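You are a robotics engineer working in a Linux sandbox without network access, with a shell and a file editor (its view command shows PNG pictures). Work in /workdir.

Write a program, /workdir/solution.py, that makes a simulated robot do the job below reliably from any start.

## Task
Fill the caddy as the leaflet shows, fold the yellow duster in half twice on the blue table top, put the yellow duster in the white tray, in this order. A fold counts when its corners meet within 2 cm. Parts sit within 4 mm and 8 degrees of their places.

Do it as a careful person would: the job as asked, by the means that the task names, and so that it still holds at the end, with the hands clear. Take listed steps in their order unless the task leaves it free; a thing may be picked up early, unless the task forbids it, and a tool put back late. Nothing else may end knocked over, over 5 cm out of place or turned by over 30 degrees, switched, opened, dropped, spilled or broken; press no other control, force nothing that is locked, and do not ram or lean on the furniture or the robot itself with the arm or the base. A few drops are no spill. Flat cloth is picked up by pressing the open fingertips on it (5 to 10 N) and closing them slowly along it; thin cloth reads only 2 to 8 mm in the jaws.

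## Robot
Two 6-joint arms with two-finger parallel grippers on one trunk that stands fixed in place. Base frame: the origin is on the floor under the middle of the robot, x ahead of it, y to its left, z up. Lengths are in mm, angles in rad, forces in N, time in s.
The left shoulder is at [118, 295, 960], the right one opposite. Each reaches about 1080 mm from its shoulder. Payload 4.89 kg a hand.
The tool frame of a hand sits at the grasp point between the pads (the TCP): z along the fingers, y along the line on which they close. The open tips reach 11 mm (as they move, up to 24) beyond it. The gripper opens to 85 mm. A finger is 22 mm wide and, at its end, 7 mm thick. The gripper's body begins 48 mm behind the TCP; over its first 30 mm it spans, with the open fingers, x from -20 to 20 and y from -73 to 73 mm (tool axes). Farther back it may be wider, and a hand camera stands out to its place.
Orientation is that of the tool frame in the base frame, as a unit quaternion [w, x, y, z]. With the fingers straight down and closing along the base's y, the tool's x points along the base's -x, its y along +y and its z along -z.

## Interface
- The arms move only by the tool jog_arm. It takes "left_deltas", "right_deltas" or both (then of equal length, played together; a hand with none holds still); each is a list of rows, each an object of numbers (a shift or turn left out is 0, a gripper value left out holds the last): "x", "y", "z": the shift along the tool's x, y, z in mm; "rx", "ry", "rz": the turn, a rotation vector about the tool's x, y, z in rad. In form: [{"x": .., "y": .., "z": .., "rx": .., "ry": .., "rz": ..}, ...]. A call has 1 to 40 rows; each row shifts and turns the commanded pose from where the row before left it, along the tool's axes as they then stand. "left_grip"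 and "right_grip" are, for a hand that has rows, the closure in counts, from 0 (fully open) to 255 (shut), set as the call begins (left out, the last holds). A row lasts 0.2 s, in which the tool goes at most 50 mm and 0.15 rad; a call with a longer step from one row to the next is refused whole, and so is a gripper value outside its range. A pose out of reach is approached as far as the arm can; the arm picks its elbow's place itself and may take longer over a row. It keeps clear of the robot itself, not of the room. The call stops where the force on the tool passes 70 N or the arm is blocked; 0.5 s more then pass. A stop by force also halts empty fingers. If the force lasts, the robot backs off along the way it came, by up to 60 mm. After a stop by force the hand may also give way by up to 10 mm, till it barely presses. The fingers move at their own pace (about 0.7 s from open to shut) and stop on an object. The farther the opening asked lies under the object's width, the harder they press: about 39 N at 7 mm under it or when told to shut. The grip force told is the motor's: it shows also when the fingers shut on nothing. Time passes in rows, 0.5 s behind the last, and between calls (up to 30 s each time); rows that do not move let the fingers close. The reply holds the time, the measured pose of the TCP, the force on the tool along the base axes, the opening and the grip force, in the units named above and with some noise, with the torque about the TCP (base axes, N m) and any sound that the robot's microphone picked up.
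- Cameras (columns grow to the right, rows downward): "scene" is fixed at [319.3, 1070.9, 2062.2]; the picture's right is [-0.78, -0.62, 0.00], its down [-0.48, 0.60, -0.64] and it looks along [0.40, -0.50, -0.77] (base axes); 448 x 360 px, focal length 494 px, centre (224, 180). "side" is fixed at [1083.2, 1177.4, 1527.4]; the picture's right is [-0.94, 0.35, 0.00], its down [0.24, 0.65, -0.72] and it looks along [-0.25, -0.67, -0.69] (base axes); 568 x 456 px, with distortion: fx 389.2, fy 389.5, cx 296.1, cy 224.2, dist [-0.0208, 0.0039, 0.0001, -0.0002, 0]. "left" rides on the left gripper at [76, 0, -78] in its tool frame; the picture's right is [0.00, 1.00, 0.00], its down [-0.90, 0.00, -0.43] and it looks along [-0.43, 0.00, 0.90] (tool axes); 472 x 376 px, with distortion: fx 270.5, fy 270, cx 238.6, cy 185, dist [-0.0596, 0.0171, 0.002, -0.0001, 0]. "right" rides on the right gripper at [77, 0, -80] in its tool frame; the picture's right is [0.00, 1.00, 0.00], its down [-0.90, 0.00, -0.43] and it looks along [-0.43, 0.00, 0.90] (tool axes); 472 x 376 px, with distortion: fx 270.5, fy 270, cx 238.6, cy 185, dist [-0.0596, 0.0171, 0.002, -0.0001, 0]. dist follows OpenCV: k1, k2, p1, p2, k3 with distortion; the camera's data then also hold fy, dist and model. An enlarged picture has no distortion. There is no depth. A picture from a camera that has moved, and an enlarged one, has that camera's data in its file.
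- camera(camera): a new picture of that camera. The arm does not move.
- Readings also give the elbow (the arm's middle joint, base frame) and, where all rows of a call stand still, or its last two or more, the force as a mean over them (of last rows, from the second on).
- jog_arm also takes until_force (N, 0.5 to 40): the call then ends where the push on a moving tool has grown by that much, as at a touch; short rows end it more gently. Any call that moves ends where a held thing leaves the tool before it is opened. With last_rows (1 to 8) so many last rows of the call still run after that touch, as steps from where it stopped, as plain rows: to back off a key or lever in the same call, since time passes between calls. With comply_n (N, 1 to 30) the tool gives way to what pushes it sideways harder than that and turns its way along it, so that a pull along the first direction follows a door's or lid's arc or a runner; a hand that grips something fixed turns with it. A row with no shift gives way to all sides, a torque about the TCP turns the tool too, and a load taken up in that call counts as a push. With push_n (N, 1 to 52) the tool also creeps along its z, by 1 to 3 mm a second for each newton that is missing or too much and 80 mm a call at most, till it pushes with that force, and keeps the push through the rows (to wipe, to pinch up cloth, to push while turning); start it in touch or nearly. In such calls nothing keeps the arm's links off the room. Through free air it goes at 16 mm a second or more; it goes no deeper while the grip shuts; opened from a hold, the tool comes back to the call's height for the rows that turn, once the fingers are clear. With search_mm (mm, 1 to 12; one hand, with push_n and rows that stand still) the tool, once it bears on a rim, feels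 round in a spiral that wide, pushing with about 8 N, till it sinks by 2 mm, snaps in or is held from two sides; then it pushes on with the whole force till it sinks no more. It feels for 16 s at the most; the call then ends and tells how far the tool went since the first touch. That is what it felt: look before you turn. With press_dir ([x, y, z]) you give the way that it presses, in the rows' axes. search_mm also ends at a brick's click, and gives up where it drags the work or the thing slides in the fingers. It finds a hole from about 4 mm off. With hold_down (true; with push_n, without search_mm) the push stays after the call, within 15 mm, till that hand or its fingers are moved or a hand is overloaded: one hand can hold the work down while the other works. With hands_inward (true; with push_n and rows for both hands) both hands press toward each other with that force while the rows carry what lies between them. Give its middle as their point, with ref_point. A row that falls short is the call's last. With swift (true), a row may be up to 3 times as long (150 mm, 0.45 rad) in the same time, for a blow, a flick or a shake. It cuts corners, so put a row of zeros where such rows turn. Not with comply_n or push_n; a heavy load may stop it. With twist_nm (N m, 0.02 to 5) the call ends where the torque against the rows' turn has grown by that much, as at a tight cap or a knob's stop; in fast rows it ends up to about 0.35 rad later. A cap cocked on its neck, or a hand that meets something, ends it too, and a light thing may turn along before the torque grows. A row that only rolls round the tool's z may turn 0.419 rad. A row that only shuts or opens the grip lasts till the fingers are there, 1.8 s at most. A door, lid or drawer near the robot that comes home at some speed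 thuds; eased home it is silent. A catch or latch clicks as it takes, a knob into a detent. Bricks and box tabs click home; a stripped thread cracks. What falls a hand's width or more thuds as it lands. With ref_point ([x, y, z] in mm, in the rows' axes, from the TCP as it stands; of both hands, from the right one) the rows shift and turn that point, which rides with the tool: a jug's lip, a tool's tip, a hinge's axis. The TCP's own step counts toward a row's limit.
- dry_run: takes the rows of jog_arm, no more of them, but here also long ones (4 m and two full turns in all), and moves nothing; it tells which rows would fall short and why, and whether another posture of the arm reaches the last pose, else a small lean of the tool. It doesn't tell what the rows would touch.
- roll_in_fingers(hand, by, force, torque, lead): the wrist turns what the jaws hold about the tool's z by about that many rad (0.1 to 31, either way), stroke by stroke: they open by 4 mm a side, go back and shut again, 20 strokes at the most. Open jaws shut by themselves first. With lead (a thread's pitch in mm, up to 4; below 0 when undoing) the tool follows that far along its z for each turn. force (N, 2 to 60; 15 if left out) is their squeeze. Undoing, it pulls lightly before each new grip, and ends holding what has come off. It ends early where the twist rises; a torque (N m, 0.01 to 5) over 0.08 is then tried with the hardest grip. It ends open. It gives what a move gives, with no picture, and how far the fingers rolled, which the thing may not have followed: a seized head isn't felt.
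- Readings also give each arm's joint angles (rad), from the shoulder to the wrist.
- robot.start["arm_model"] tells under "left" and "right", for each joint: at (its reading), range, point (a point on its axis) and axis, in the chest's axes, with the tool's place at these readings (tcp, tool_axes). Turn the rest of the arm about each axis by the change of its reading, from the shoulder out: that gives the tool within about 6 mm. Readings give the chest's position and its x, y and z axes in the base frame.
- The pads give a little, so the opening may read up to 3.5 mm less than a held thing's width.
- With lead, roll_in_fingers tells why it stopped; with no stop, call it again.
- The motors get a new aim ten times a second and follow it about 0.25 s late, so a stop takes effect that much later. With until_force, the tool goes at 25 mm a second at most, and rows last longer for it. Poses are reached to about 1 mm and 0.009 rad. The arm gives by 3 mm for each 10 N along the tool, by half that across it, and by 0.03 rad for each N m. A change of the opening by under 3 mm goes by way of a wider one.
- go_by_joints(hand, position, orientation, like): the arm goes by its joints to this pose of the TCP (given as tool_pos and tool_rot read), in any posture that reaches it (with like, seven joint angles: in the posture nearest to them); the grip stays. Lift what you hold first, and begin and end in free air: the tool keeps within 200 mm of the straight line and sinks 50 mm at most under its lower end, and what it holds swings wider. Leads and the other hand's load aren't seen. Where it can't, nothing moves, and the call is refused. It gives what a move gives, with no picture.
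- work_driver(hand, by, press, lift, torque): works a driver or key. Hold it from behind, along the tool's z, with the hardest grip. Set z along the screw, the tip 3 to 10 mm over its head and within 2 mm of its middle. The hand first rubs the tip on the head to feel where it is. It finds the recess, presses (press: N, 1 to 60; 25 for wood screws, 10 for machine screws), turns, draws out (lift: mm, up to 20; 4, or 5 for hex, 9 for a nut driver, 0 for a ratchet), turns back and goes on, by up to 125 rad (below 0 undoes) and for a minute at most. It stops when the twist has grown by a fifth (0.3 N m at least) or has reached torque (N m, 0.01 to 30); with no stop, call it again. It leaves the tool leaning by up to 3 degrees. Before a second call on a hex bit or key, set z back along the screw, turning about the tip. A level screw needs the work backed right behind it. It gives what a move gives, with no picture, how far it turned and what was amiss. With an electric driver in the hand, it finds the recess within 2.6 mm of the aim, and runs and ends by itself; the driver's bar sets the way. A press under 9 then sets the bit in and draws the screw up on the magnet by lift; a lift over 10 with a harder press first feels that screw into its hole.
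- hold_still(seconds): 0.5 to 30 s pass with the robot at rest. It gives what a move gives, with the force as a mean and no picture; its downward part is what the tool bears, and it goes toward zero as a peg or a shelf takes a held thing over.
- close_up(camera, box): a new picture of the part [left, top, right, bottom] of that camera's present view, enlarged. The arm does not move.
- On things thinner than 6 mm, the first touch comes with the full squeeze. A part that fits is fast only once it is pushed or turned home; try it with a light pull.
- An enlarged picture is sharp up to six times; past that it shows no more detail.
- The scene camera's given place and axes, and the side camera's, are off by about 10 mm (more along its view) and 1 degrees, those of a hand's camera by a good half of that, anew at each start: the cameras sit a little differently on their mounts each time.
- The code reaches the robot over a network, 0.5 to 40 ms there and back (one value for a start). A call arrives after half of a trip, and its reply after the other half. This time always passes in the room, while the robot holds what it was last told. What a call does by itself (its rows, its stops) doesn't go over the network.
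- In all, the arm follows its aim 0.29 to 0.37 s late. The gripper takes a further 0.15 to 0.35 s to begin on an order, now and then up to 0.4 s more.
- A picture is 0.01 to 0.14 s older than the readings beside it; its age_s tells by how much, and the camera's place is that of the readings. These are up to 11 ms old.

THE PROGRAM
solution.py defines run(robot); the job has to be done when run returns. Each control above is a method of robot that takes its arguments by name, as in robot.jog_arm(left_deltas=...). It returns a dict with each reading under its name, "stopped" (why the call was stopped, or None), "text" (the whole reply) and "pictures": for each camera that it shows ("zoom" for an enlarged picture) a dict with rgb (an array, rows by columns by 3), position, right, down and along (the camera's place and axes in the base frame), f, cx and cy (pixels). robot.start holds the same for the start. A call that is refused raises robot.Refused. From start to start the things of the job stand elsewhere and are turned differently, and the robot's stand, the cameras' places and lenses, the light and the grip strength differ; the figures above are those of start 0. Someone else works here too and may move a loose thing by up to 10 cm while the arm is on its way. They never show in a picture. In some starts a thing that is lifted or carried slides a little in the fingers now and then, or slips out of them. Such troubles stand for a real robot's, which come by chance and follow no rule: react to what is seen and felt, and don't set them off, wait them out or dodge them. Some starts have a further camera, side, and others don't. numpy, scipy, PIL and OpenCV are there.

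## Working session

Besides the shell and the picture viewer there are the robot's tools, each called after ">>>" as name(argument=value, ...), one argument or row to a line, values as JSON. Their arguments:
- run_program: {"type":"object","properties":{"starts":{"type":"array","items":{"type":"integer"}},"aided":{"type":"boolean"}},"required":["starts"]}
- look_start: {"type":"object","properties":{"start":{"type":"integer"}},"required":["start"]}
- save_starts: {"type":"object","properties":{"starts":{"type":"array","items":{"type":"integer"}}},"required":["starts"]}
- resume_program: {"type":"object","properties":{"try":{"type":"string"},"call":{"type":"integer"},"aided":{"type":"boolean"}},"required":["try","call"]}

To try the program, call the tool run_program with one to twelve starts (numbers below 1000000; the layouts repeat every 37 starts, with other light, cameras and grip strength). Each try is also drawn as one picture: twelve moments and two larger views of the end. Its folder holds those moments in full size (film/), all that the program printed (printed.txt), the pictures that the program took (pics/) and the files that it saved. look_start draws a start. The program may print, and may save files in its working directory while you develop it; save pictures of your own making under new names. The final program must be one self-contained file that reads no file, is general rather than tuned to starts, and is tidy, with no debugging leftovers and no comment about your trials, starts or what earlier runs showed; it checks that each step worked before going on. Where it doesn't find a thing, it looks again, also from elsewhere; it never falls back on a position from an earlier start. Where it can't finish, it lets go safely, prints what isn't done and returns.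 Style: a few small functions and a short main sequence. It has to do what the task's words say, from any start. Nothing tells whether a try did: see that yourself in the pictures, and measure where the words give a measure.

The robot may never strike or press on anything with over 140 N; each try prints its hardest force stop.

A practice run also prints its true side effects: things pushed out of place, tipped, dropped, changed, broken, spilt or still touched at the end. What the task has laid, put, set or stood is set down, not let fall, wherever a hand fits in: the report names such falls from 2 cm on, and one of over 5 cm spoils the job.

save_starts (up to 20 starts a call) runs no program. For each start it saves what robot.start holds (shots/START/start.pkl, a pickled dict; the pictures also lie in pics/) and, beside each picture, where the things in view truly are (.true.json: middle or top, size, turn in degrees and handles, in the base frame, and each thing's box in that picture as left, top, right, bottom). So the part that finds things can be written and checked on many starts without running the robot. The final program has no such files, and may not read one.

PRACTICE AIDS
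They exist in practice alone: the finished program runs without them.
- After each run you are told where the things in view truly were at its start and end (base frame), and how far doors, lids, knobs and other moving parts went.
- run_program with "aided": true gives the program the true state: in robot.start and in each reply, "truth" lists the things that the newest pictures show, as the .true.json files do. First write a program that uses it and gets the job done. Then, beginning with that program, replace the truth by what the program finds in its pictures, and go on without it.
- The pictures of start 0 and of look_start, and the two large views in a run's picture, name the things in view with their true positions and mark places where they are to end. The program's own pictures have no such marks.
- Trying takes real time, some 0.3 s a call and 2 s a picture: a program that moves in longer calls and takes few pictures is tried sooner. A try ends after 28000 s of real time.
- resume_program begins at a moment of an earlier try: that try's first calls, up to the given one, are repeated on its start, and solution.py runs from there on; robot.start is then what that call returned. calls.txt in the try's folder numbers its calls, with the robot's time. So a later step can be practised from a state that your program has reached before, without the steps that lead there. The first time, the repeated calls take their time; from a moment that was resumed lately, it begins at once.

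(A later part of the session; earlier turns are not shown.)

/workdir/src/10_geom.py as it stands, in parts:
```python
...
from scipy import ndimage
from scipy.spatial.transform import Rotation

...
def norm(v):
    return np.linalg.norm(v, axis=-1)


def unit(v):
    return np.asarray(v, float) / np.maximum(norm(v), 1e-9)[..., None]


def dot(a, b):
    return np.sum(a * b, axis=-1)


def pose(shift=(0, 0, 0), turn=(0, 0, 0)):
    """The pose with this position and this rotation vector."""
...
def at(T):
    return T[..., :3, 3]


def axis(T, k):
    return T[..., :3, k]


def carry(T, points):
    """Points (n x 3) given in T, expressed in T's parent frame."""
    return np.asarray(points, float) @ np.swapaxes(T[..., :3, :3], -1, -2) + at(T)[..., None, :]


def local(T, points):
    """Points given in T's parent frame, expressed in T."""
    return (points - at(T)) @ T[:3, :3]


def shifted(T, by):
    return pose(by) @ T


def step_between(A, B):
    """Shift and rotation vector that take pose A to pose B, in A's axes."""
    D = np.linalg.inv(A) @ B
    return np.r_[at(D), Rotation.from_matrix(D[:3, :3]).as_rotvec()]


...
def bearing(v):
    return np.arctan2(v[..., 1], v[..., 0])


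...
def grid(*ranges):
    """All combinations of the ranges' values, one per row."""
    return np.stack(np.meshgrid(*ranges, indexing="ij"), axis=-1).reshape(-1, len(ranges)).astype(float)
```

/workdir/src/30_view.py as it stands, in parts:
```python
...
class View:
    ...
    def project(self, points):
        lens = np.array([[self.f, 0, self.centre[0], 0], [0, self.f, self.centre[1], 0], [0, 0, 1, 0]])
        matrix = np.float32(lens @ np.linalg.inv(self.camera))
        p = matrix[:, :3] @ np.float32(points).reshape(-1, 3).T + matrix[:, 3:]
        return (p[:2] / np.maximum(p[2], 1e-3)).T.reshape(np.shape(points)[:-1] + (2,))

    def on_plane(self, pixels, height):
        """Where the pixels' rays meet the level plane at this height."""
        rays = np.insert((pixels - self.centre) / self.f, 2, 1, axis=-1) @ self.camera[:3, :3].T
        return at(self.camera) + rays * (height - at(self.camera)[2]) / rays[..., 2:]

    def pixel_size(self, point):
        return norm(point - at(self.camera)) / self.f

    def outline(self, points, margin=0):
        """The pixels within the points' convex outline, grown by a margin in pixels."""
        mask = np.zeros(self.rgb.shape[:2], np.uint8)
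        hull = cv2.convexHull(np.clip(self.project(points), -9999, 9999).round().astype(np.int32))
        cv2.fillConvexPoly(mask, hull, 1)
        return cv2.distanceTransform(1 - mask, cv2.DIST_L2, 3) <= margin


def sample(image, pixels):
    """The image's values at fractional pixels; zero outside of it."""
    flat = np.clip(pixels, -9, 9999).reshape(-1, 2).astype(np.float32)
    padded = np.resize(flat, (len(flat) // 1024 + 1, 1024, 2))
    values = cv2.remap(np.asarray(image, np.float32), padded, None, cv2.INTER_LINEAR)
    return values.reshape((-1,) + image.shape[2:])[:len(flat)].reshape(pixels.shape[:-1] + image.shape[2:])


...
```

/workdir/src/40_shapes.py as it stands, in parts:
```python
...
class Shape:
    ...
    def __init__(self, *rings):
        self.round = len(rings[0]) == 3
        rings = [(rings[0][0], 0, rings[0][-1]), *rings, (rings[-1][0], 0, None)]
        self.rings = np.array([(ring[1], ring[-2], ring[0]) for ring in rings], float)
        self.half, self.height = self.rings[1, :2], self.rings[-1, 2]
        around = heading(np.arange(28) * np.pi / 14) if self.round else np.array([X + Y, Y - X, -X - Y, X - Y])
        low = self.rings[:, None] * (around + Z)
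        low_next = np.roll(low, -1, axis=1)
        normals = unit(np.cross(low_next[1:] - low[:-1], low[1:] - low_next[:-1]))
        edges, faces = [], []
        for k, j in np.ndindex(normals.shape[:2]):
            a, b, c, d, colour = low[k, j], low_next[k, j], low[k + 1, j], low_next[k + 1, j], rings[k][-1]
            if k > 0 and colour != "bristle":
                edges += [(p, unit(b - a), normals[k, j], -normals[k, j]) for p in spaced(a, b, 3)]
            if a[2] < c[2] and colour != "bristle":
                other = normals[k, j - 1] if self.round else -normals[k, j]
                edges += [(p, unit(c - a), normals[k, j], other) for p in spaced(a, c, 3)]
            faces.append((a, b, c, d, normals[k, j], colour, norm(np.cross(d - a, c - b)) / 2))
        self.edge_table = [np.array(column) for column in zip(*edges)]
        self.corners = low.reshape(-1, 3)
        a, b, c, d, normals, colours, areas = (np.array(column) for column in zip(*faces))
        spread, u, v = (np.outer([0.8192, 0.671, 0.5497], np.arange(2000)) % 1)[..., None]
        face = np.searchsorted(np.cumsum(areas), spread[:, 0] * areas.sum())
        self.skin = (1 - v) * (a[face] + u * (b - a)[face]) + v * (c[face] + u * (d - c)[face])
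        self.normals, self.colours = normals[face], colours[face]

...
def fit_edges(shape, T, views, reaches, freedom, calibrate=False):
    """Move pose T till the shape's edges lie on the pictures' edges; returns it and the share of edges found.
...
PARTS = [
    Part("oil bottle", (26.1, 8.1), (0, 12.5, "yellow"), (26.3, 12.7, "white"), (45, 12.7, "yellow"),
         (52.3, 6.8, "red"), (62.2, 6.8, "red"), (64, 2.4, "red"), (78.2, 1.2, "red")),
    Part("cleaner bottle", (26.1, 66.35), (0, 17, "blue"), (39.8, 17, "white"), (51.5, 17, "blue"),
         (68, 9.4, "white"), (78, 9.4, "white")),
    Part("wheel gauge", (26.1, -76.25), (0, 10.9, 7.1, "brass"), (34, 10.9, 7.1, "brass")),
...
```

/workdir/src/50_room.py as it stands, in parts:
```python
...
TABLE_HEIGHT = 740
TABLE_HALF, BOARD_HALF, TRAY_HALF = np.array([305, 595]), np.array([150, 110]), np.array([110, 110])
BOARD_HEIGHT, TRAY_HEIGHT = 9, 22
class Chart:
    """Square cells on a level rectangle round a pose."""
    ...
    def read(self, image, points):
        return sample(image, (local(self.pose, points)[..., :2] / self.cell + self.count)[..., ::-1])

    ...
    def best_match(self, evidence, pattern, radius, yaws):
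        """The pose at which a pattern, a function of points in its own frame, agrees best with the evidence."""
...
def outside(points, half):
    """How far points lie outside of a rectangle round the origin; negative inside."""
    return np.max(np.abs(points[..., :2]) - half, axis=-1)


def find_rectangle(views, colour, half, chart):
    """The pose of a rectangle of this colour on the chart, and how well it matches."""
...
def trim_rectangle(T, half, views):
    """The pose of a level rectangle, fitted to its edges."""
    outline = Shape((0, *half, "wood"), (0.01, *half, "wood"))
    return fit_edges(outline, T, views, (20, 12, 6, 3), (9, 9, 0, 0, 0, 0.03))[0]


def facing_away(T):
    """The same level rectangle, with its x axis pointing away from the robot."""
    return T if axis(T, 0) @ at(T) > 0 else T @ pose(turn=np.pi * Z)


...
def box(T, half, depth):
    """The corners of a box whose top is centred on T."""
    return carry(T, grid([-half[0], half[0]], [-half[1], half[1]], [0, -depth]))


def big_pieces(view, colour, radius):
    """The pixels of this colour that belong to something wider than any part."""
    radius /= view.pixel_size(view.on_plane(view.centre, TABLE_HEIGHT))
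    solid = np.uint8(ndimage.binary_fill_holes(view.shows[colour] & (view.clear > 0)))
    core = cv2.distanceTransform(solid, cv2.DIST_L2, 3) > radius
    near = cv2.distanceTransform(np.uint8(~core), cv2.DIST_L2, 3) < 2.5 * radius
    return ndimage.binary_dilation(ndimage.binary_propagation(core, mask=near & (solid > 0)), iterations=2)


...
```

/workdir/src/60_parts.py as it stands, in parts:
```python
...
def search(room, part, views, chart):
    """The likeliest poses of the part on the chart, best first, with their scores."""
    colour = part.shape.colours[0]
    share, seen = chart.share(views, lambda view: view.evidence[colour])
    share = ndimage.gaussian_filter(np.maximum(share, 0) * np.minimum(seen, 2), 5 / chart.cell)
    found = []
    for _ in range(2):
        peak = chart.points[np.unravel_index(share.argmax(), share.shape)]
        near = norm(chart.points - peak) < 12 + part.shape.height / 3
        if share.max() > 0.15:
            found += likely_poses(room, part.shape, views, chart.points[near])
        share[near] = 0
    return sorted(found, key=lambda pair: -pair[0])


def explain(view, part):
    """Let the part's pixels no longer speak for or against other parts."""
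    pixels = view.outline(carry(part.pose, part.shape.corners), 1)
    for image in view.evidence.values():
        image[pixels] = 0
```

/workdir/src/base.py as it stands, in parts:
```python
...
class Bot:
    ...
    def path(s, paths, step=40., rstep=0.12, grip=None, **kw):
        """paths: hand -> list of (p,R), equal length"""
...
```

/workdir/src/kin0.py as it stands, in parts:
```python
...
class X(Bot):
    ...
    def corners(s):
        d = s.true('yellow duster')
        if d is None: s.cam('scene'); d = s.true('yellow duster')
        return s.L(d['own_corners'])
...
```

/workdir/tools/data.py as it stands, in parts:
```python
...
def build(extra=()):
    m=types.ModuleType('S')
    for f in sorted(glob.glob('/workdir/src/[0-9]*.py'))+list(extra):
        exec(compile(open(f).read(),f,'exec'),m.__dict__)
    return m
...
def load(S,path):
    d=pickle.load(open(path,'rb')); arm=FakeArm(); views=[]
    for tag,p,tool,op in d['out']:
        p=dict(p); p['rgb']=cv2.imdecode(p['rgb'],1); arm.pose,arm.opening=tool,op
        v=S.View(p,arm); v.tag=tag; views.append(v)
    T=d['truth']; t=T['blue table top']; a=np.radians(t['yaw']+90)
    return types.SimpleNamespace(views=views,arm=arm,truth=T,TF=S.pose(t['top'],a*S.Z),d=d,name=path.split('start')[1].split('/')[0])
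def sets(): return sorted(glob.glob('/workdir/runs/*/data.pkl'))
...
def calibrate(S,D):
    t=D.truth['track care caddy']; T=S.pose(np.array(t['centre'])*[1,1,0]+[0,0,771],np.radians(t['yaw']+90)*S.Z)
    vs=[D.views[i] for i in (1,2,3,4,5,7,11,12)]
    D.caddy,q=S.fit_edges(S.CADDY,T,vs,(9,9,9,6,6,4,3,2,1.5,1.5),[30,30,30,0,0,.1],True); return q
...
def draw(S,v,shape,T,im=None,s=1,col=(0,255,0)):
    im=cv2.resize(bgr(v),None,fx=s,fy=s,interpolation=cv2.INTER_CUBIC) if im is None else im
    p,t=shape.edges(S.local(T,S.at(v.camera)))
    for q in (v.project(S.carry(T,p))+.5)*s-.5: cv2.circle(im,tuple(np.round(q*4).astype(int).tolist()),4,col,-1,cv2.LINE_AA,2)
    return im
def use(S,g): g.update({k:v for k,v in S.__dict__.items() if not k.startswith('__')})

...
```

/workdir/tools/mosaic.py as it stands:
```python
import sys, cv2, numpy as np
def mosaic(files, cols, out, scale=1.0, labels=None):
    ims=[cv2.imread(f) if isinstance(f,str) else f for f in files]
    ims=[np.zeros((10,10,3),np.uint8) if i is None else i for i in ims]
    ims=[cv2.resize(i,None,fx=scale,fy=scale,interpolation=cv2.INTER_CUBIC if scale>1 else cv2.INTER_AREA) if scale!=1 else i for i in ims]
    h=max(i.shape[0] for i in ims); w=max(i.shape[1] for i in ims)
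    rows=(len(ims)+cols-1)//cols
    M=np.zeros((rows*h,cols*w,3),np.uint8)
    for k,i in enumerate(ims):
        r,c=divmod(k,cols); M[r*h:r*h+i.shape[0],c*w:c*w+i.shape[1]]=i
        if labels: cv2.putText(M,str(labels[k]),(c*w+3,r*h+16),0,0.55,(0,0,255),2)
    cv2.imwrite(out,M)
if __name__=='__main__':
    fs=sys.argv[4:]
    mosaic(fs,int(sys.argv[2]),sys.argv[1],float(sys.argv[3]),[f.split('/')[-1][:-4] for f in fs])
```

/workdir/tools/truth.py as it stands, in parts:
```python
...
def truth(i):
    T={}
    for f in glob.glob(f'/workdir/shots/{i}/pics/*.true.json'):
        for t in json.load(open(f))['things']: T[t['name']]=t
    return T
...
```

```bash
cd /workdir && python3 - <<'E'
s=open('src/50_room.py').read()
a=s.index('def big_pieces')
s=s[:a]+'''def depth_in(mask):
    """For each cell of the mask, the distance in cells to the nearest cell outside of it."""
    return cv2.distanceTransform(np.uint8(mask), cv2.DIST_L2, 5)


def wide_pieces(mask, radius):
    """What is wider than twice the radius in the mask, with its corners."""
    core = depth_in(mask) > radius
    return ndimage.binary_propagation(core, mask=mask & (depth_in(~core) < 3 * radius))


def duster_pixels(view):
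    yellow = ndimage.binary_fill_holes(view.shows["yellow"] & (view.clear > 0))
    return wide_pieces(yellow, 22 / view.pixel_size(view.on_plane(view.centre, TABLE_HEIGHT)))


def find_caddy(view, table):
    """The pose of the caddy's top, told by its dark holes, and how well they match."""
    rims = cKDTree(CADDY.points)

    def pattern(points):
        distance, k = rims.query(points)
        return np.clip(dot(points - CADDY.points[k], CADDY.outward[k]) / 2, -1, 1) * (distance < 7)

    chart = Chart(shifted(table, (BOARD_HEIGHT + CADDY.height) * Z), TABLE_HALF, 2)
    red, _ = chart.share([view], lambda view: view.rgb[..., 0])
    warm, _ = chart.share([view], lambda view: view.shows["wood"] | view.shows["orange"])
    contrast = (red - ndimage.gaussian_filter(red, 6)) * (ndimage.uniform_filter(warm, 9) > 0.6)
    return chart.best_match(contrast, pattern, 110, np.radians(np.arange(-180, 180, 4)))


class Room:
    """Where the table and the big things on it are."""

    def __init__(self, table):
        self.table, self.chart = table, Chart(table, TABLE_HALF + 100, 4)
        self.board = self.caddy = self.tray = None
        self.clutter = self.duster = np.zeros(self.chart.shape, bool)

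    def on(self, points, *things):
        """Whether the points lie over one of these things."""
        halves = {"table": TABLE_HALF, "board": BOARD_HALF, "caddy": CADDY.half, "tray": TRAY_HALF}
        return np.any([outside(local(getattr(self, name), points), halves[name]) < 0 for name in things], axis=0)

    def ground(self, points):
        """The height of the table, the board or the caddy under the points."""
        heights = np.full(points.shape[:-1], at(self.table)[2])
        for name in ("board", "caddy"):
            heights[self.on(points, name)] = at(getattr(self, name))[2]
        return heights

    def map_duster(self, views):
        share, seen = self.chart.share(views, duster_pixels)
        self.duster = np.where(seen > 0.5, share > 0.6, self.duster) & self.on(self.chart.points, "table")

    def map_clutter(self, views):
        """Mark all else that hides the table top; the wall behind counts too."""
        points = self.chart.points
        hidden = self.chart.share(views, lambda view: view.shows["table"])[0] < 0.3
        hidden &= self.on(points, "table") | (self.chart.own[..., 0] > 0)
        known = ndimage.binary_dilation(self.on(points, "board", "tray") | self.duster, iterations=4)
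        self.clutter = wide_pieces(hidden & ~known, 35 / self.chart.cell)

    def weigh(self, view):
        """Note for each colour how much each pixel speaks for a part of that colour."""
        seen = view.on_plane(grid(*map(np.arange, view.size)).reshape(*view.size, 2).swapaxes(0, 1), TABLE_HEIGHT)
        wood = view.shows["wood"] & view.outline(box(self.board, BOARD_HALF, BOARD_HEIGHT), 2)
        free = (view.clear > 0) & ~view.outline(box(self.caddy, CADDY.half, CADDY.height), 2)
        bare = free & self.on(seen, "table") & (self.chart.read(self.clutter, seen) == 0)
        bare &= ~view.outline(box(self.tray, TRAY_HALF, TRAY_HEIGHT), 3)
        bare &= ~ndimage.binary_dilation(duster_pixels(view), iterations=2)
        against = np.where(view.shows["table"], -1, np.where(wood, -0.5, -0.2)) * bare
        view.evidence = {colour: np.float32(np.where(shows & ~wood, free if colour in ("pink", "blue") else bare, against))
                         for colour, shows in view.shows.items()}
'''
open('src/50_room.py','w').write(s)
s=open('src/10_geom.py').read()
s=s.replace("from scipy.spatial.transform","from scipy.spatial import cKDTree\nfrom scipy.spatial.transform")
open('src/10_geom.py','w').write(s)
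s=open('src/60_parts.py').read()
s=s.replace("5 / chart.cell)\n","5 / chart.cell)\n    share[room.chart.read(room.clutter, chart.points) > 0] = 0\n")
open('src/60_parts.py','w').write(s)
E
cat > /tmp/find.py <<'E'
import sys,pickle,time; sys.path.insert(0,'/workdir/tools')
from data import *
S=build(); use(S,globals()); np.set_printoptions(suppress=True,precision=1,linewidth=200)
def perr(part,T,t):
    c=carry(T,[[0,0,part.shape.height/2]])[0]; tilt=np.degrees(np.arccos(np.clip(T[2,2],-1,1)))
    if part.name in('wheel gauge','abrasive block'): tilt=min(tilt,180-tilt)
    return norm(c-t['centre']),tilt-t['tilt']
def mkroom(D,verbose=False):
    t0=time.time(); C,q=find_caddy(D.views[1],D.TF); t1=time.time()-t0
    calibrate(S,D); al=D.views[:2]+D.views[6:14]
    o='%s caddy %s q%.1f %.1fs'%(D.name,step_between(D.caddy,C)[[0,1,5]]*[1,1,57],q,t1)
    room=Room(D.TF); room.caddy=D.caddy
    for name,col,half,h,tn in (('board','wood',BOARD_HALF,9,'small parts board'),('tray','white',TRAY_HALF,22,'white tray')):
        T,q=find_rectangle(al,col,half,Chart(shifted(D.TF,h*Z),TABLE_HALF,6)); T=trim_rectangle(facing_away(T),half,al); setattr(room,name,T)
        o+=' %s %s %.1f q%.2f'%(name,at(T)[:2]-D.truth[tn]['centre'][:2],(np.degrees(bearing(axis(T,0)))-D.truth[tn]['yaw']+45)%90-45,q)
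    room.map_duster(al); room.map_clutter(al)
    if verbose: print(o,round(time.time()-t0,1))
    return room
if __name__=='__main__':
  F=[]
  for p in sets():
    D=load(S,p); room=mkroom(D,True); t0=time.time(); vs=[D.views[i] for i in (7,8,10,11,12,13)]
    for v in vs: room.weigh(v)
    F.append(np.uint8(np.dstack([room.clutter*255,room.duster*255,room.on(room.chart.points,'board','tray')*200+room.on(room.chart.points,'table')*55])))
    chart=Chart(D.TF@pose((-120,200,18)),(200,390),3); o='    '
    for i in (1,6,0,3,5,4,2):
        part=PARTS[i]
        f=search(room,part,vs,chart)
        if f:
            part.pose=f[0][1]; [explain(v,part) for v in vs]
            o+=' |%s %.2f'%(part.name.split()[i in(2,5)][:4],f[0][0])+(' %.0f %.0f'%perr(part,part.pose,D.truth[part.name]) if part.name in D.truth else ' hidden')
        else: o+=' | none'
    print(o,round(time.time()-t0,1))
  mosaic(F,4,'view/a.png',1)
E
python3 /tmp/find.py
```

```text
37 caddy [ 4.3 -0.7 -0.2] q49.1 2.7s board [0.  0.6] 0.2 q0.62 tray [0.5 0.6] 0.1 q0.77 4.3
     |clea 0.32 2 6 |abra 0.54 4 -8 |oil 0.44 1 2 |grap 0.35 262 88 |brus 0.79 2 -1 |grea 0.66 6 20 |gaug 0.34 117 84 7.2
42 caddy [-3.5 -6.6 -0. ] q44.1 2.8s board [0.3 0.4] 0.1 q0.66 tray [0.6 0.8] -0.4 q0.76 4.3
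     |clea 0.35 2 6 |abra 0.69 3 7 |oil 0.37 2 3 |grap 0.29 1 2 |brus 0.59 1 0 |grea 0.41 4 16 |gaug 0.67 3 8 7.9
43 caddy [ 2.   6.6 -0.2] q48.4 2.7s board [-0.3  0.1] 0.2 q0.63 tray [ 0.5 -0.6] 0.1 q0.78 4.3
     |clea 0.36 3 4 |abra 0.63 5 11 |oil 0.35 3 2 |grap 0.26 1 1 |brus 0.50 1 0 |grea 0.70 6 26 |gaug 0.45 2 -6 6.7
45 caddy [-3.4 -0.6 -0.2] q45.2 2.4s board [0.4 0. ] 0.2 q0.67 tray [ 1.5 -1. ] -0.0 q0.77 4.0
     |clea 0.33 3 7 |abra 0.41 8 6 |oil 0.32 1 4 |grap 0.30 0 2 |brus 0.61 2 4 |grea 0.87 5 18 |gaug 0.23 2 11 6.6
46 caddy [-4.1  0.4 -0.2] q42.9 2.3s board [-0.7 -0.1] 0.2 q0.66 tray [-0.2 -0.4] -0.2 q0.77 3.9
     |clea 0.34 2 5 |abra 0.80 3 18 |oil 0.68 2 -3 |grap 0.32 0 0 |brus 0.47 1 2 |grea 0.38 4 14 |gaug 0.22 2 8 6.0
49 caddy [-2.3 -1.9 -0.2] q45.4 2.7s board [-0.3 -0.4] 0.2 q0.65 tray [ 0.7 -1.2] -0.3 q0.77 4.3
     |clea 0.35 2 6 |abra 0.93 2 -2 |oil 0.31 1 3 |grap 0.33 1 2 |brus 0.25 2 8 |grea 0.39 7 -13 |gaug 0.58 1 5 7.0
54 caddy [-7.5  0.5 -0.1] q47.7 2.7s board [-0.6  0.5] 0.1 q0.66 tray [ 0.1 -0.7] 0.2 q0.77 4.3
     |clea 0.33 2 8 |abra 0.58 4 8 |oil 0.22 3 -4 |grap 0.28 1 3 |brus 0.27 1 -8 |grea 0.82 6 76 |gaug 0.54 2 14 7.8
58 caddy [ 5.2 -2.3 -0.1] q46.9 3.0s board [0.8 0.1] 0.2 q0.64 tray [1.1 0.4] 0.2 q0.77 4.6
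     |clea 0.18 2 3 |abra 0.67 3 13 |oil 0.20 1 2 |grap 0.30 0 1 |brus 0.54 1 -3 |grea 0.67 6 22 |gaug 0.51 4 9 7.6
60 caddy [ 1.  -3.  -0.1] q50.1 2.6s board [-0.9  1. ] 0.1 q0.66 tray [0.  0.9] -0.2 q0.77 4.0
     |clea 0.74 2 -3 |abra 0.35 3 15 |oil 0.21 2 3 |grap 0.33 1 2 |brus 0.38 0 -2 |grea 0.89 4 13 |gaug 0.48 4 -0 8.8
63 caddy [ 2.1  3.  -0. ] q35.8 3.9s board [-0.7 -1.1] 0.0 q0.55 tray [ 0.3 -0.6] -0.3 q0.77 5.2
     |clea 0.32 4 5 |abra 0.51 11 -54 |oil 0.19 2 4 |grap 0.32 1 1 |brus 0.31 4 9 |grea 0.53 5 17 |gaug 0.54 10 89 7.8
69 caddy [-1.7 -0.6  0. ] q48.8 2.4s board [-0.4  0.7] 0.0 q0.63 tray [-0.8  0.9] -0.1 q0.77 3.8
     |clea 0.33 2 8 |abra 0.33 5 11 |oil 0.12 195 109 |grap 0.31 1 1 |brus 0.32 2 1 |grea 0.71 1 179 |gaug 0.46 165 8 6.7
70 caddy [-2.3  1.1 -0.1] q49.2 2.4s board [0.5 0.6] 0.2 q0.65 tray [-4.4  3.9] -0.0 q0.77 3.8
     |clea 0.33 2 3 |abra 0.49 3 14 |oil 0.70 1 5 |grap 0.29 0 1 |brus 0.35 1 1 |grea 0.74 2 4 |gaug 0.35 2 7 6.5
```

View /workdir/view/a.png

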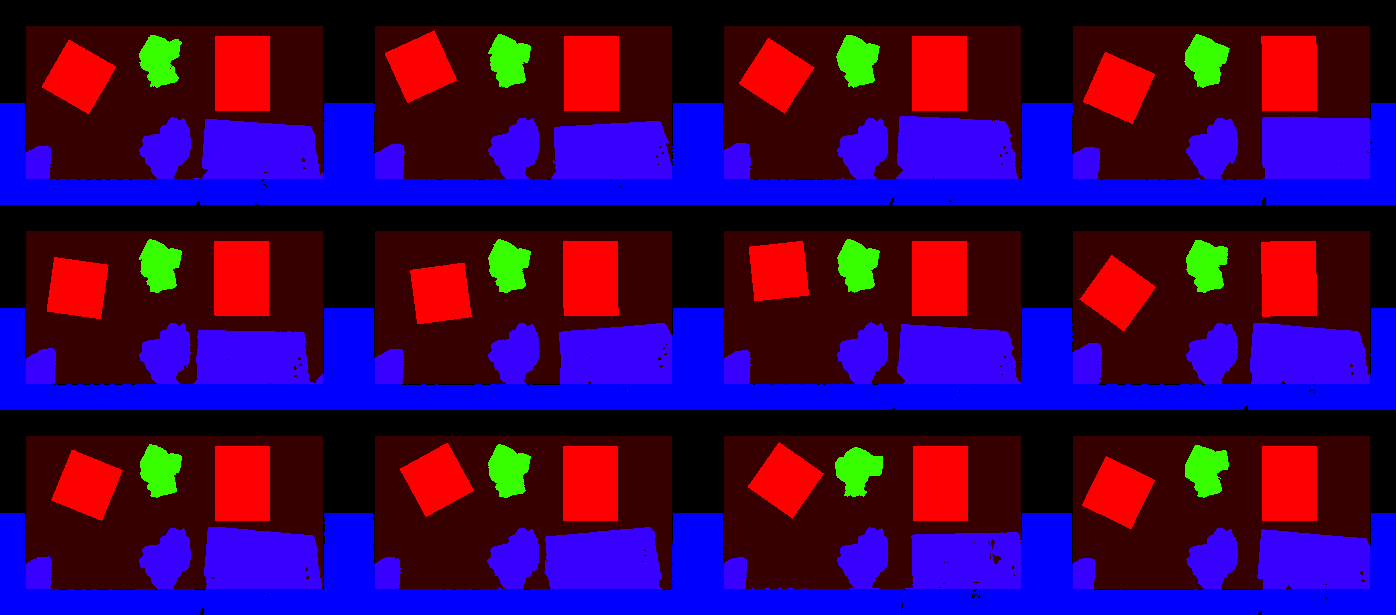

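```bash
cd /workdir && cat > src/60_parts.py <<'E'


# ---------------------------------------------------------------- finding the parts

RESTING = pose(turn=np.pi / 2 * np.array([0 * Z, Y, 2 * X, X]))
ANY_WAY = (4, 4, 4, 0.15, 0.15, 0.15)
DICE = np.random.default_rng(0)


def agreement(shape, poses, views, count=300):
    """For each pose, how much the pictures' colours speak for the shape being there; about 1 at best."""
    points, total = np.float32(carry(poses, shape.skin[:count])), 0
    for view in views:
        sight = np.einsum("nij,ni->nj", poses[:, :3, :3], unit(at(view.camera) - at(poses)))
        facing, pixels = np.maximum(sight @ shape.normals[:count].T, 0), view.project(points)
        for colour in set(shape.colours):
            own = shape.colours[:count] == colour
            total = total + dot(facing[:, own], sample(view.evidence[colour], pixels[:, own]))
    return total * 4 / count / len(views)


def laid_down(room, shape, middles, turns):
    """Poses of the shape with these middles and turns that touch the ground, and how far their low sides gape."""
    poses = pose(middles) @ turns @ pose(-Z * shape.height / 2)
    points = carry(poses, np.r_[shape.corners[::4 if shape.round else 1], shape.skin[:40]])
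    gaps = np.sort(points[..., 2] - room.ground(points), axis=1)
    poses[:, 2, 3] -= gaps[:, 0]
    return poses, gaps[:, 7] - gaps[:, 0]


def likely_poses(room, shape, views, spots):
    """For each way of lying or standing, the pose near one of the spots that the colours speak for most."""
    for rest in RESTING[:3 if shape.round else 4]:
        middles, count = spots[DICE.integers(len(spots), size=1200)], 40
        turns = pose(turn=DICE.uniform(-np.pi, np.pi, (len(middles), 1)) * Z) @ rest
        for spread in (1, 0.7, 0.5, 0.3, 0.15, 0):
            poses, gapes = laid_down(room, shape, middles, turns)
            scores = agreement(shape, poses, views, count) - 0.01 * gapes
            best = np.argsort(-scores)[np.arange(200) % int(4 + 26 * spread)]
            jitter = spread * DICE.normal(size=(len(best), 6)) * (np.arange(len(best)) >= 30)[:, None]
            middles = middles[best] + 6 * jitter[:, :3]
            turns, count = pose(turn=jitter[:, 3:] * [0.15, 0.15, 0.4]) @ turns[best], 150
        yield poses[scores.argmax()]


def best_fit(shape, poses, views):
    """Of the poses, fitted to the edges, the one that suits the pictures best: (score, share of edges, pose)."""
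    scores = agreement(shape, np.array(poses), views)
    fits = []
    for k in np.argsort(-scores)[:3]:
        T, edges = fit_edges(shape, poses[k], views, (6, 4, 3, 2, 1.5), ANY_WAY)
        fits.append((edges * np.sqrt(max(agreement(shape, T[None], views)[0], 0)), edges, T))
    return max(fits, key=lambda fit: fit[0])


def search(room, part, views, chart):
    """Fits of the part at the spots of the chart that show its colour most, best first."""
    share, seen = chart.share(views, lambda view: view.evidence[part.shape.rings_colour])
    share = ndimage.gaussian_filter(np.maximum(share, 0) * np.minimum(seen, 2), 5 / chart.cell)
    share[room.chart.read(room.clutter, chart.points) > 0] = 0
    fits = []
    while len(fits) < 3 and share.max() > 0.15:
        peak = chart.points[np.unravel_index(share.argmax(), share.shape)]
        near = norm(chart.points - peak) < 12 + part.shape.height / 3
        seeing = [view for view in views if sample(view.clear, view.project(peak[None]))[0] > 0]
        fits.append(best_fit(part.shape, list(likely_poses(room, part.shape, seeing or views, chart.points[near])), seeing or views))
        share[near] = 0
    return sorted(fits, key=lambda fit: -fit[0])


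def explain(view, part):
    """Let the part's pixels no longer speak for or against other parts."""
    pixels = view.outline(carry(part.pose, part.shape.corners), 1)
    for image in view.evidence.values():
        image[pixels] = 0
E
sed -i 's/part.shape.rings_colour/part.shape.colours[0]/' src/60_parts.py
python3 - <<'E'
s=open('/tmp/find.py').read()
a=s.index("if __name__")
s=s[:a]+'''if __name__=='__main__':
  F=[]
  for p in sets():
    D=load(S,p); room=mkroom(D); t0=time.time(); vs=[D.views[i] for i in (7,8,10,11,12,13)]
    for v in vs: room.weigh(v)
    chart=Chart(D.TF@pose((-120,200,18)),(200,390),3); o=D.name; bad=[]
    for i in (1,6,0,3,5,4,2):
        part=PARTS[i]
        f=search(room,part,vs,chart)
        if f:
            part.pose=f[0][2]; [explain(v,part) for v in vs]; e=perr(part,part.pose,D.truth[part.name]) if part.name in D.truth else (99,99)
            o+=' |%s %.2f/%.2f'%(part.name.split()[i in(2,5)][:4],f[0][0],f[1][0] if f[1:] else 0)+' %.0f %.0f'%e
            if e[0]>4 or abs(e[1])>8: bad.append(part)
        else: o+=' | none'
    print(o,round(time.time()-t0,1))
    for part in bad:
        v=min(vs,key=lambda v:norm(v.project(at(part.pose))-[236,130])); im=draw(S,v,part.shape,part.pose,s=3); c=np.int32(v.project(at(part.pose))*3)
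        im=cv2.getRectSubPix(im,(300,300),c.tolist()); cv2.putText(im,D.name+part.name,(3,20),0,.6,(0,0,255),2); F.append(im)
  mosaic(F,5,'view/a.png',1)
'''
open('/tmp/find.py','w').write(s)
E
python3 /tmp/find.py
```

```text
37 |clea 0.10/0.00 1 0 |abra 0.34/0.29 1 -1 |oil 0.19/0.04 1 0 |grap 0.14/0.05 1 0 |brus 0.33/0.33 1 -2 |grea 0.15/0.13 1 2 |gaug 0.08/0.07 115 84 10.8
42 |clea 0.16/0.00 2 1 |abra 0.33/0.33 1 -0 |oil 0.18/0.03 1 0 |grap 0.09/0.02 2 1 |brus 0.21/0.20 2 0 |grea 0.29/0.21 1 0 |gaug 0.33/0.08 1 2 10.2
43 |clea 0.12/0.00 2 1 |abra 0.31/0.30 2 1 |oil 0.16/0.04 1 0 |grap 0.09/0.02 1 0 |brus 0.17/0.11 1 2 |grea 0.19/0.19 1 1 |gaug 0.22/0.07 2 -1 10.1
45 |clea 0.11/0.00 3 0 |abra 0.23/0.20 3 -2 |oil 0.17/0.01 2 0 |grap 0.07/0.03 2 1 |brus 0.15/0.12 3 1 |grea 0.20/0.18 2 2 |gaug 0.24/0.05 2 0 9.8
46 |clea 0.14/0.00 2 0 |abra 0.26/0.26 1 1 |oil 0.23/0.04 1 0 |grap 0.15/0.12 1 0 |brus 0.19/0.17 1 0 |grea 0.33/0.25 1 0 |gaug 0.23/0.07 1 1 10.9
49 |clea 0.12/0.00 2 0 |abra 0.30/0.29 1 -1 |oil 0.15/0.03 1 0 |grap 0.14/0.03 1 0 |brus 0.24/0.22 2 0 |grea 0.15/0.12 6 -13 |gaug 0.21/0.08 1 2 9.4
54 |clea 0.13/0.00 2 0 |abra 0.43/0.40 1 1 |oil 0.22/0.03 2 -6 |grap 0.08/0.02 1 0 |brus 0.25/0.21 1 0 |grea 0.22/0.13 1 1 |gaug 0.17/0.05 1 1 11.3
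58 |clea 0.15/0.00 1 0 |abra 0.24/0.24 1 1 |oil 0.13/0.02 1 0 |grap 0.14/0.04 0 0 |brus 0.24/0.24 1 -2 |grea 0.14/0.10 1 1 |gaug 0.19/0.05 2 1 10.5
60 |clea 0.15/0.14 1 -0 |abra 0.54/0.51 2 1 |oil 0.10/0.05 2 0 |grap 0.11/0.04 2 1 |brus 0.23/0.22 3 -0 |grea 0.29/0.27 1 1 |gaug 0.31/0.25 3 -2 9.7
63 |clea 0.12/0.00 2 0 |abra 0.29/0.28 2 -2 |oil 0.12/0.11 2 0 |grap 0.09/0.05 2 1 |brus 0.19/0.18 2 2 |grea 0.17/0.01 2 2 |gaug 0.12/0.10 12 90 10.7
69 |clea 0.13/0.00 2 0 |abra 0.26/0.22 1 -1 |oil 0.13/0.04 1 0 |grap 0.10/0.04 1 0 |brus 0.24/0.24 1 1 |grea 0.31/0.30 1 1 |gaug 0.22/0.08 1 1 10.7
70 |clea 0.12/0.00 1 0 |abra 0.25/0.25 1 1 |oil 0.24/0.24 1 -0 |grap 0.13/0.03 1 0 |brus 0.30/0.26 1 1 |grea 0.12/0.12 1 144 |gaug 0.16/0.07 1 2 10.6
```

View /workdir/view/a.png

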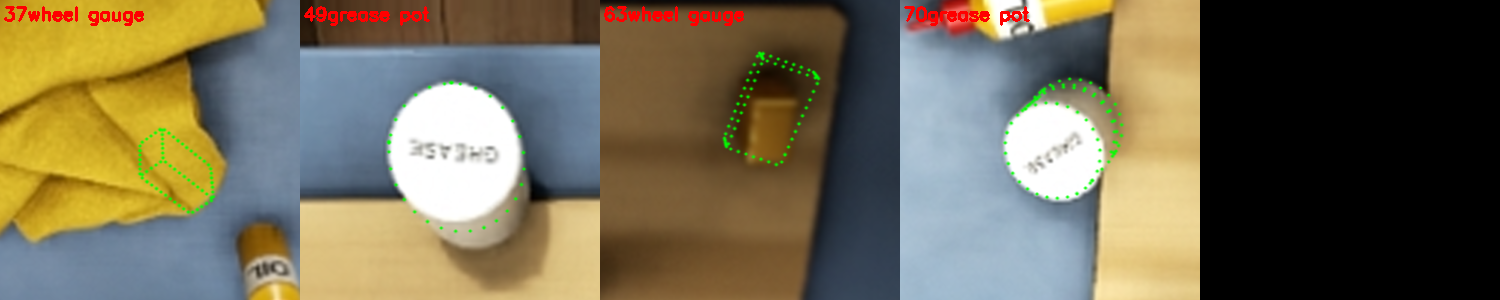

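```bash
cd /workdir && python3 - <<'E'
s=open('src/50_room.py').read()
s=s.replace("(self.chart.read(self.clutter, seen) == 0)","(self.chart.read(self.clutter | self.duster, seen) == 0)")
open('src/50_room.py','w').write(s)
s=open('src/60_parts.py').read()
a=s.index('def best_fit'); b=s.index('def explain')
s=s[:a]+'''def fitted(shape, T, views):
    """The pose fitted to the edges, after a score for it and the share of edges found."""
    T, edges = fit_edges(shape, T, views, (6, 4, 3, 2, 1.5), ANY_WAY)
    likely = 0.85 if shape.ends_differ and T[2, 2] < -0.5 else 1
    return likely * edges * max(agreement(shape, T[None], views)[0], 0) ** 0.3, edges, T


def best_fit(room, shape, views, spots):
    """The best fit of the shape near the spots, with either of its ends up."""
    poses = np.array(list(likely_poses(room, shape, views, spots)))
    fits = [fitted(shape, T, views) for T in poses[np.argsort(-agreement(shape, poses, views))[:3]]]
    best = max(fits, key=lambda fit: fit[0])
    return max(best, fitted(shape, best[2] @ pose(shape.height * Z, np.pi * X), views), key=lambda fit: fit[0])


def search(room, part, views, chart):
    """Fits of the part at the spots of the chart that show its colour most, best first."""
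    share, seen = chart.share(views, lambda view: view.evidence[part.shape.colours[0]])
    share = ndimage.gaussian_filter(np.maximum(share, 0) * np.minimum(seen, 2), 5 / chart.cell)
    share[room.chart.read(room.clutter, chart.points) > 0] = 0
    fits = []
    while len(fits) < 3 and share.max() > 0.2:
        peak = chart.points[np.unravel_index(share.argmax(), share.shape)]
        distance = norm(chart.points - peak)
        seeing = [view for view in views if sample(view.clear, view.project(peak[None]))[0] > 0] or views
        fits.append(best_fit(room, part.shape, seeing, chart.points[distance < 10 + part.shape.height / 3]))
        share[distance < 45] = 0
    return sorted(fits, key=lambda fit: -fit[0])


'''+s[b:]
open('src/60_parts.py','w').write(s)
s=open('src/40_shapes.py').read()
s=s.replace("        self.round = len(rings[0]) == 3\n","        self.round, self.ends_differ = len(rings[0]) == 3, len(rings) > 2\n")
open('src/40_shapes.py','w').write(s)
E
cat > /tmp/close.py <<'E'
import sys; sys.path.insert(0,'/tmp')
from find import *
F=[]
for p in sets():
    D=load(S,p); room=mkroom(D); o=D.name; t0=time.time()
    for i,part in enumerate(PARTS):
        if part.name not in D.truth: continue
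        vs=[v for v in D.views if v.tag==part.name]
        for v in vs: room.weigh(v)
        spots=np.array(D.truth[part.name]['centre'])+grid(range(-12,13,3),range(-12,13,3),[0])+[4,-4,0]
        sc,ed,T=best_fit(room,part.shape,vs,spots); e=perr(part,T,D.truth[part.name])
        fl=fitted(part.shape,T@pose(part.shape.height*Z,np.pi*X),vs)
        o+=' |%s %.2f %.2f/%.2f %.1f %.0f'%(part.name.split()[i in(2,5)][:4],ed,sc,fl[0],*e)
        if e[0]>2.5 or abs(e[1])>3 or ed<.45:
            for v in vs: im=draw(S,v,part.shape,T); cv2.putText(im,D.name+part.name,(3,20),0,.6,(0,0,255),2); F.append(im)
    print(o,round(time.time()-t0,1))
mosaic(F[:24],6,'view/a.png',.66)
E
python3 /tmp/close.py
```

```text
37 |oil 0.88 0.68/0.20 1.5 0 |clea 0.69 0.49/0.09 0.9 0 |gaug 0.22 0.05/0.04 17.7 88 |grap 0.76 0.54/0.14 0.9 0 |grea 0.75 0.57/0.30 1.2 1 |brus 0.81 0.81/0.44 0.4 -3 |abra 0.80 0.82/0.80 0.9 -1 3.8
42 |oil 0.85 0.63/0.15 0.2 0 |clea 0.76 0.53/0.00 1.3 0 |gaug 0.67 0.56/0.54 1.3 1 |grap 0.78 0.53/0.14 0.7 0 |grea 0.79 0.77/0.39 0.3 0 |brus 0.83 0.70/0.39 0.7 0 |abra 0.89 0.78/0.77 0.4 -1 3.4
43 |oil 0.85 0.64/0.17 0.9 0 |clea 0.75 0.54/0.13 0.7 0 |gaug 0.78 0.75/0.71 0.8 -0 |grap 0.76 0.49/0.18 0.2 0 |grea 0.78 0.65/0.34 0.3 0 |brus 0.86 0.76/0.35 0.4 0 |abra 0.91 0.83/0.82 1.1 1 3.9
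45 |oil 0.81 0.61/0.17 1.0 0 |clea 0.73 0.53/0.05 1.4 0 |gaug 0.72 0.62/0.61 1.1 0 |grap 0.72 0.49/0.17 0.7 0 |grea 0.56 0.54/0.36 7.5 7 |brus 0.88 0.76/0.39 1.2 0 |abra 0.89 0.76/0.75 1.2 -1 3.9
46 |oil 0.79 0.75/0.00 0.5 -0 |clea 0.77 0.55/0.13 0.5 0 |gaug 0.74 0.64/0.61 0.4 1 |grap 0.79 0.51/0.17 0.5 0 |grea 0.83 0.80/0.40 0.2 0 |brus 0.82 0.50/0.41 9.5 180 |abra 0.91 0.82/0.79 0.6 1 3.6
49 |oil 0.86 0.63/0.17 0.3 0 |clea 0.75 0.54/0.07 1.0 0 |gaug 0.73 0.63/0.62 0.4 0 |grap 0.80 0.53/0.15 0.8 0 |grea 0.47 0.40/0.30 2.3 -10 |brus 0.76 0.68/0.54 1.5 1 |abra 0.83 0.86/0.85 0.8 -2 3.8
54 |oil 0.70 0.59/0.09 0.3 -2 |clea 0.72 0.51/0.13 0.7 0 |gaug 0.72 0.66/0.62 0.3 0 |grap 0.77 0.51/0.21 0.6 0 |grea 0.78 0.72/0.36 0.5 0 |brus 0.83 0.71/0.33 0.3 0 |abra 0.90 0.84/0.81 0.5 1 3.7
58 |oil 0.74 0.51/0.00 0.7 0 |clea 0.73 0.56/0.13 1.0 0 |gaug 0.69 0.57/0.56 1.1 0 |grap 0.76 0.55/0.15 1.0 0 |grea 0.60 0.51/0.36 1.0 4 |brus 0.86 0.84/0.46 1.1 -2 |abra 0.87 0.82/0.78 0.7 0 3.3
60 |oil 0.78 0.53/0.00 1.2 0 |clea 0.66 0.59/0.00 1.1 0 |gaug 0.61 0.57/0.57 5.2 -6 |grap 0.75 0.53/0.13 1.2 0 |grea 0.83 0.80/0.38 1.4 1 |brus 0.89 0.81/0.58 1.9 -0 |abra 0.83 0.77/0.76 1.1 1 3.6
63 |oil 0.72 0.51/0.00 1.7 0 |clea 0.67 0.44/0.00 0.9 0 |gaug 0.69 0.63/0.62 0.7 0 |grap 0.63 0.47/0.13 0.9 0 |grea 0.66 0.51/0.27 0.9 1 |brus 0.80 0.69/0.47 0.7 0 |abra 0.76 0.76/0.77 1.2 -0 3.2
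69 |oil 0.78 0.59/0.12 1.0 0 |clea 0.70 0.51/0.09 1.0 0 |gaug 0.65 0.49/0.49 2.4 6 |grap 0.78 0.54/0.10 0.7 0 |grea 0.75 0.71/0.39 0.9 1 |brus 0.59 0.43/0.32 3.7 8 |abra 0.46 0.29/0.23 5.3 68 4.0
70 |oil 0.78 0.74/0.00 0.7 -0 |clea 0.73 0.52/0.10 1.0 0 |gaug 0.49 0.35/0.31 4.4 7 |grap 0.82 0.56/0.13 0.9 0 |grea 0.92 0.83/0.39 0.7 -1 |brus 0.69 0.55/0.43 2.2 4 |abra 0.93 0.83/0.81 1.1 0 4.1
```

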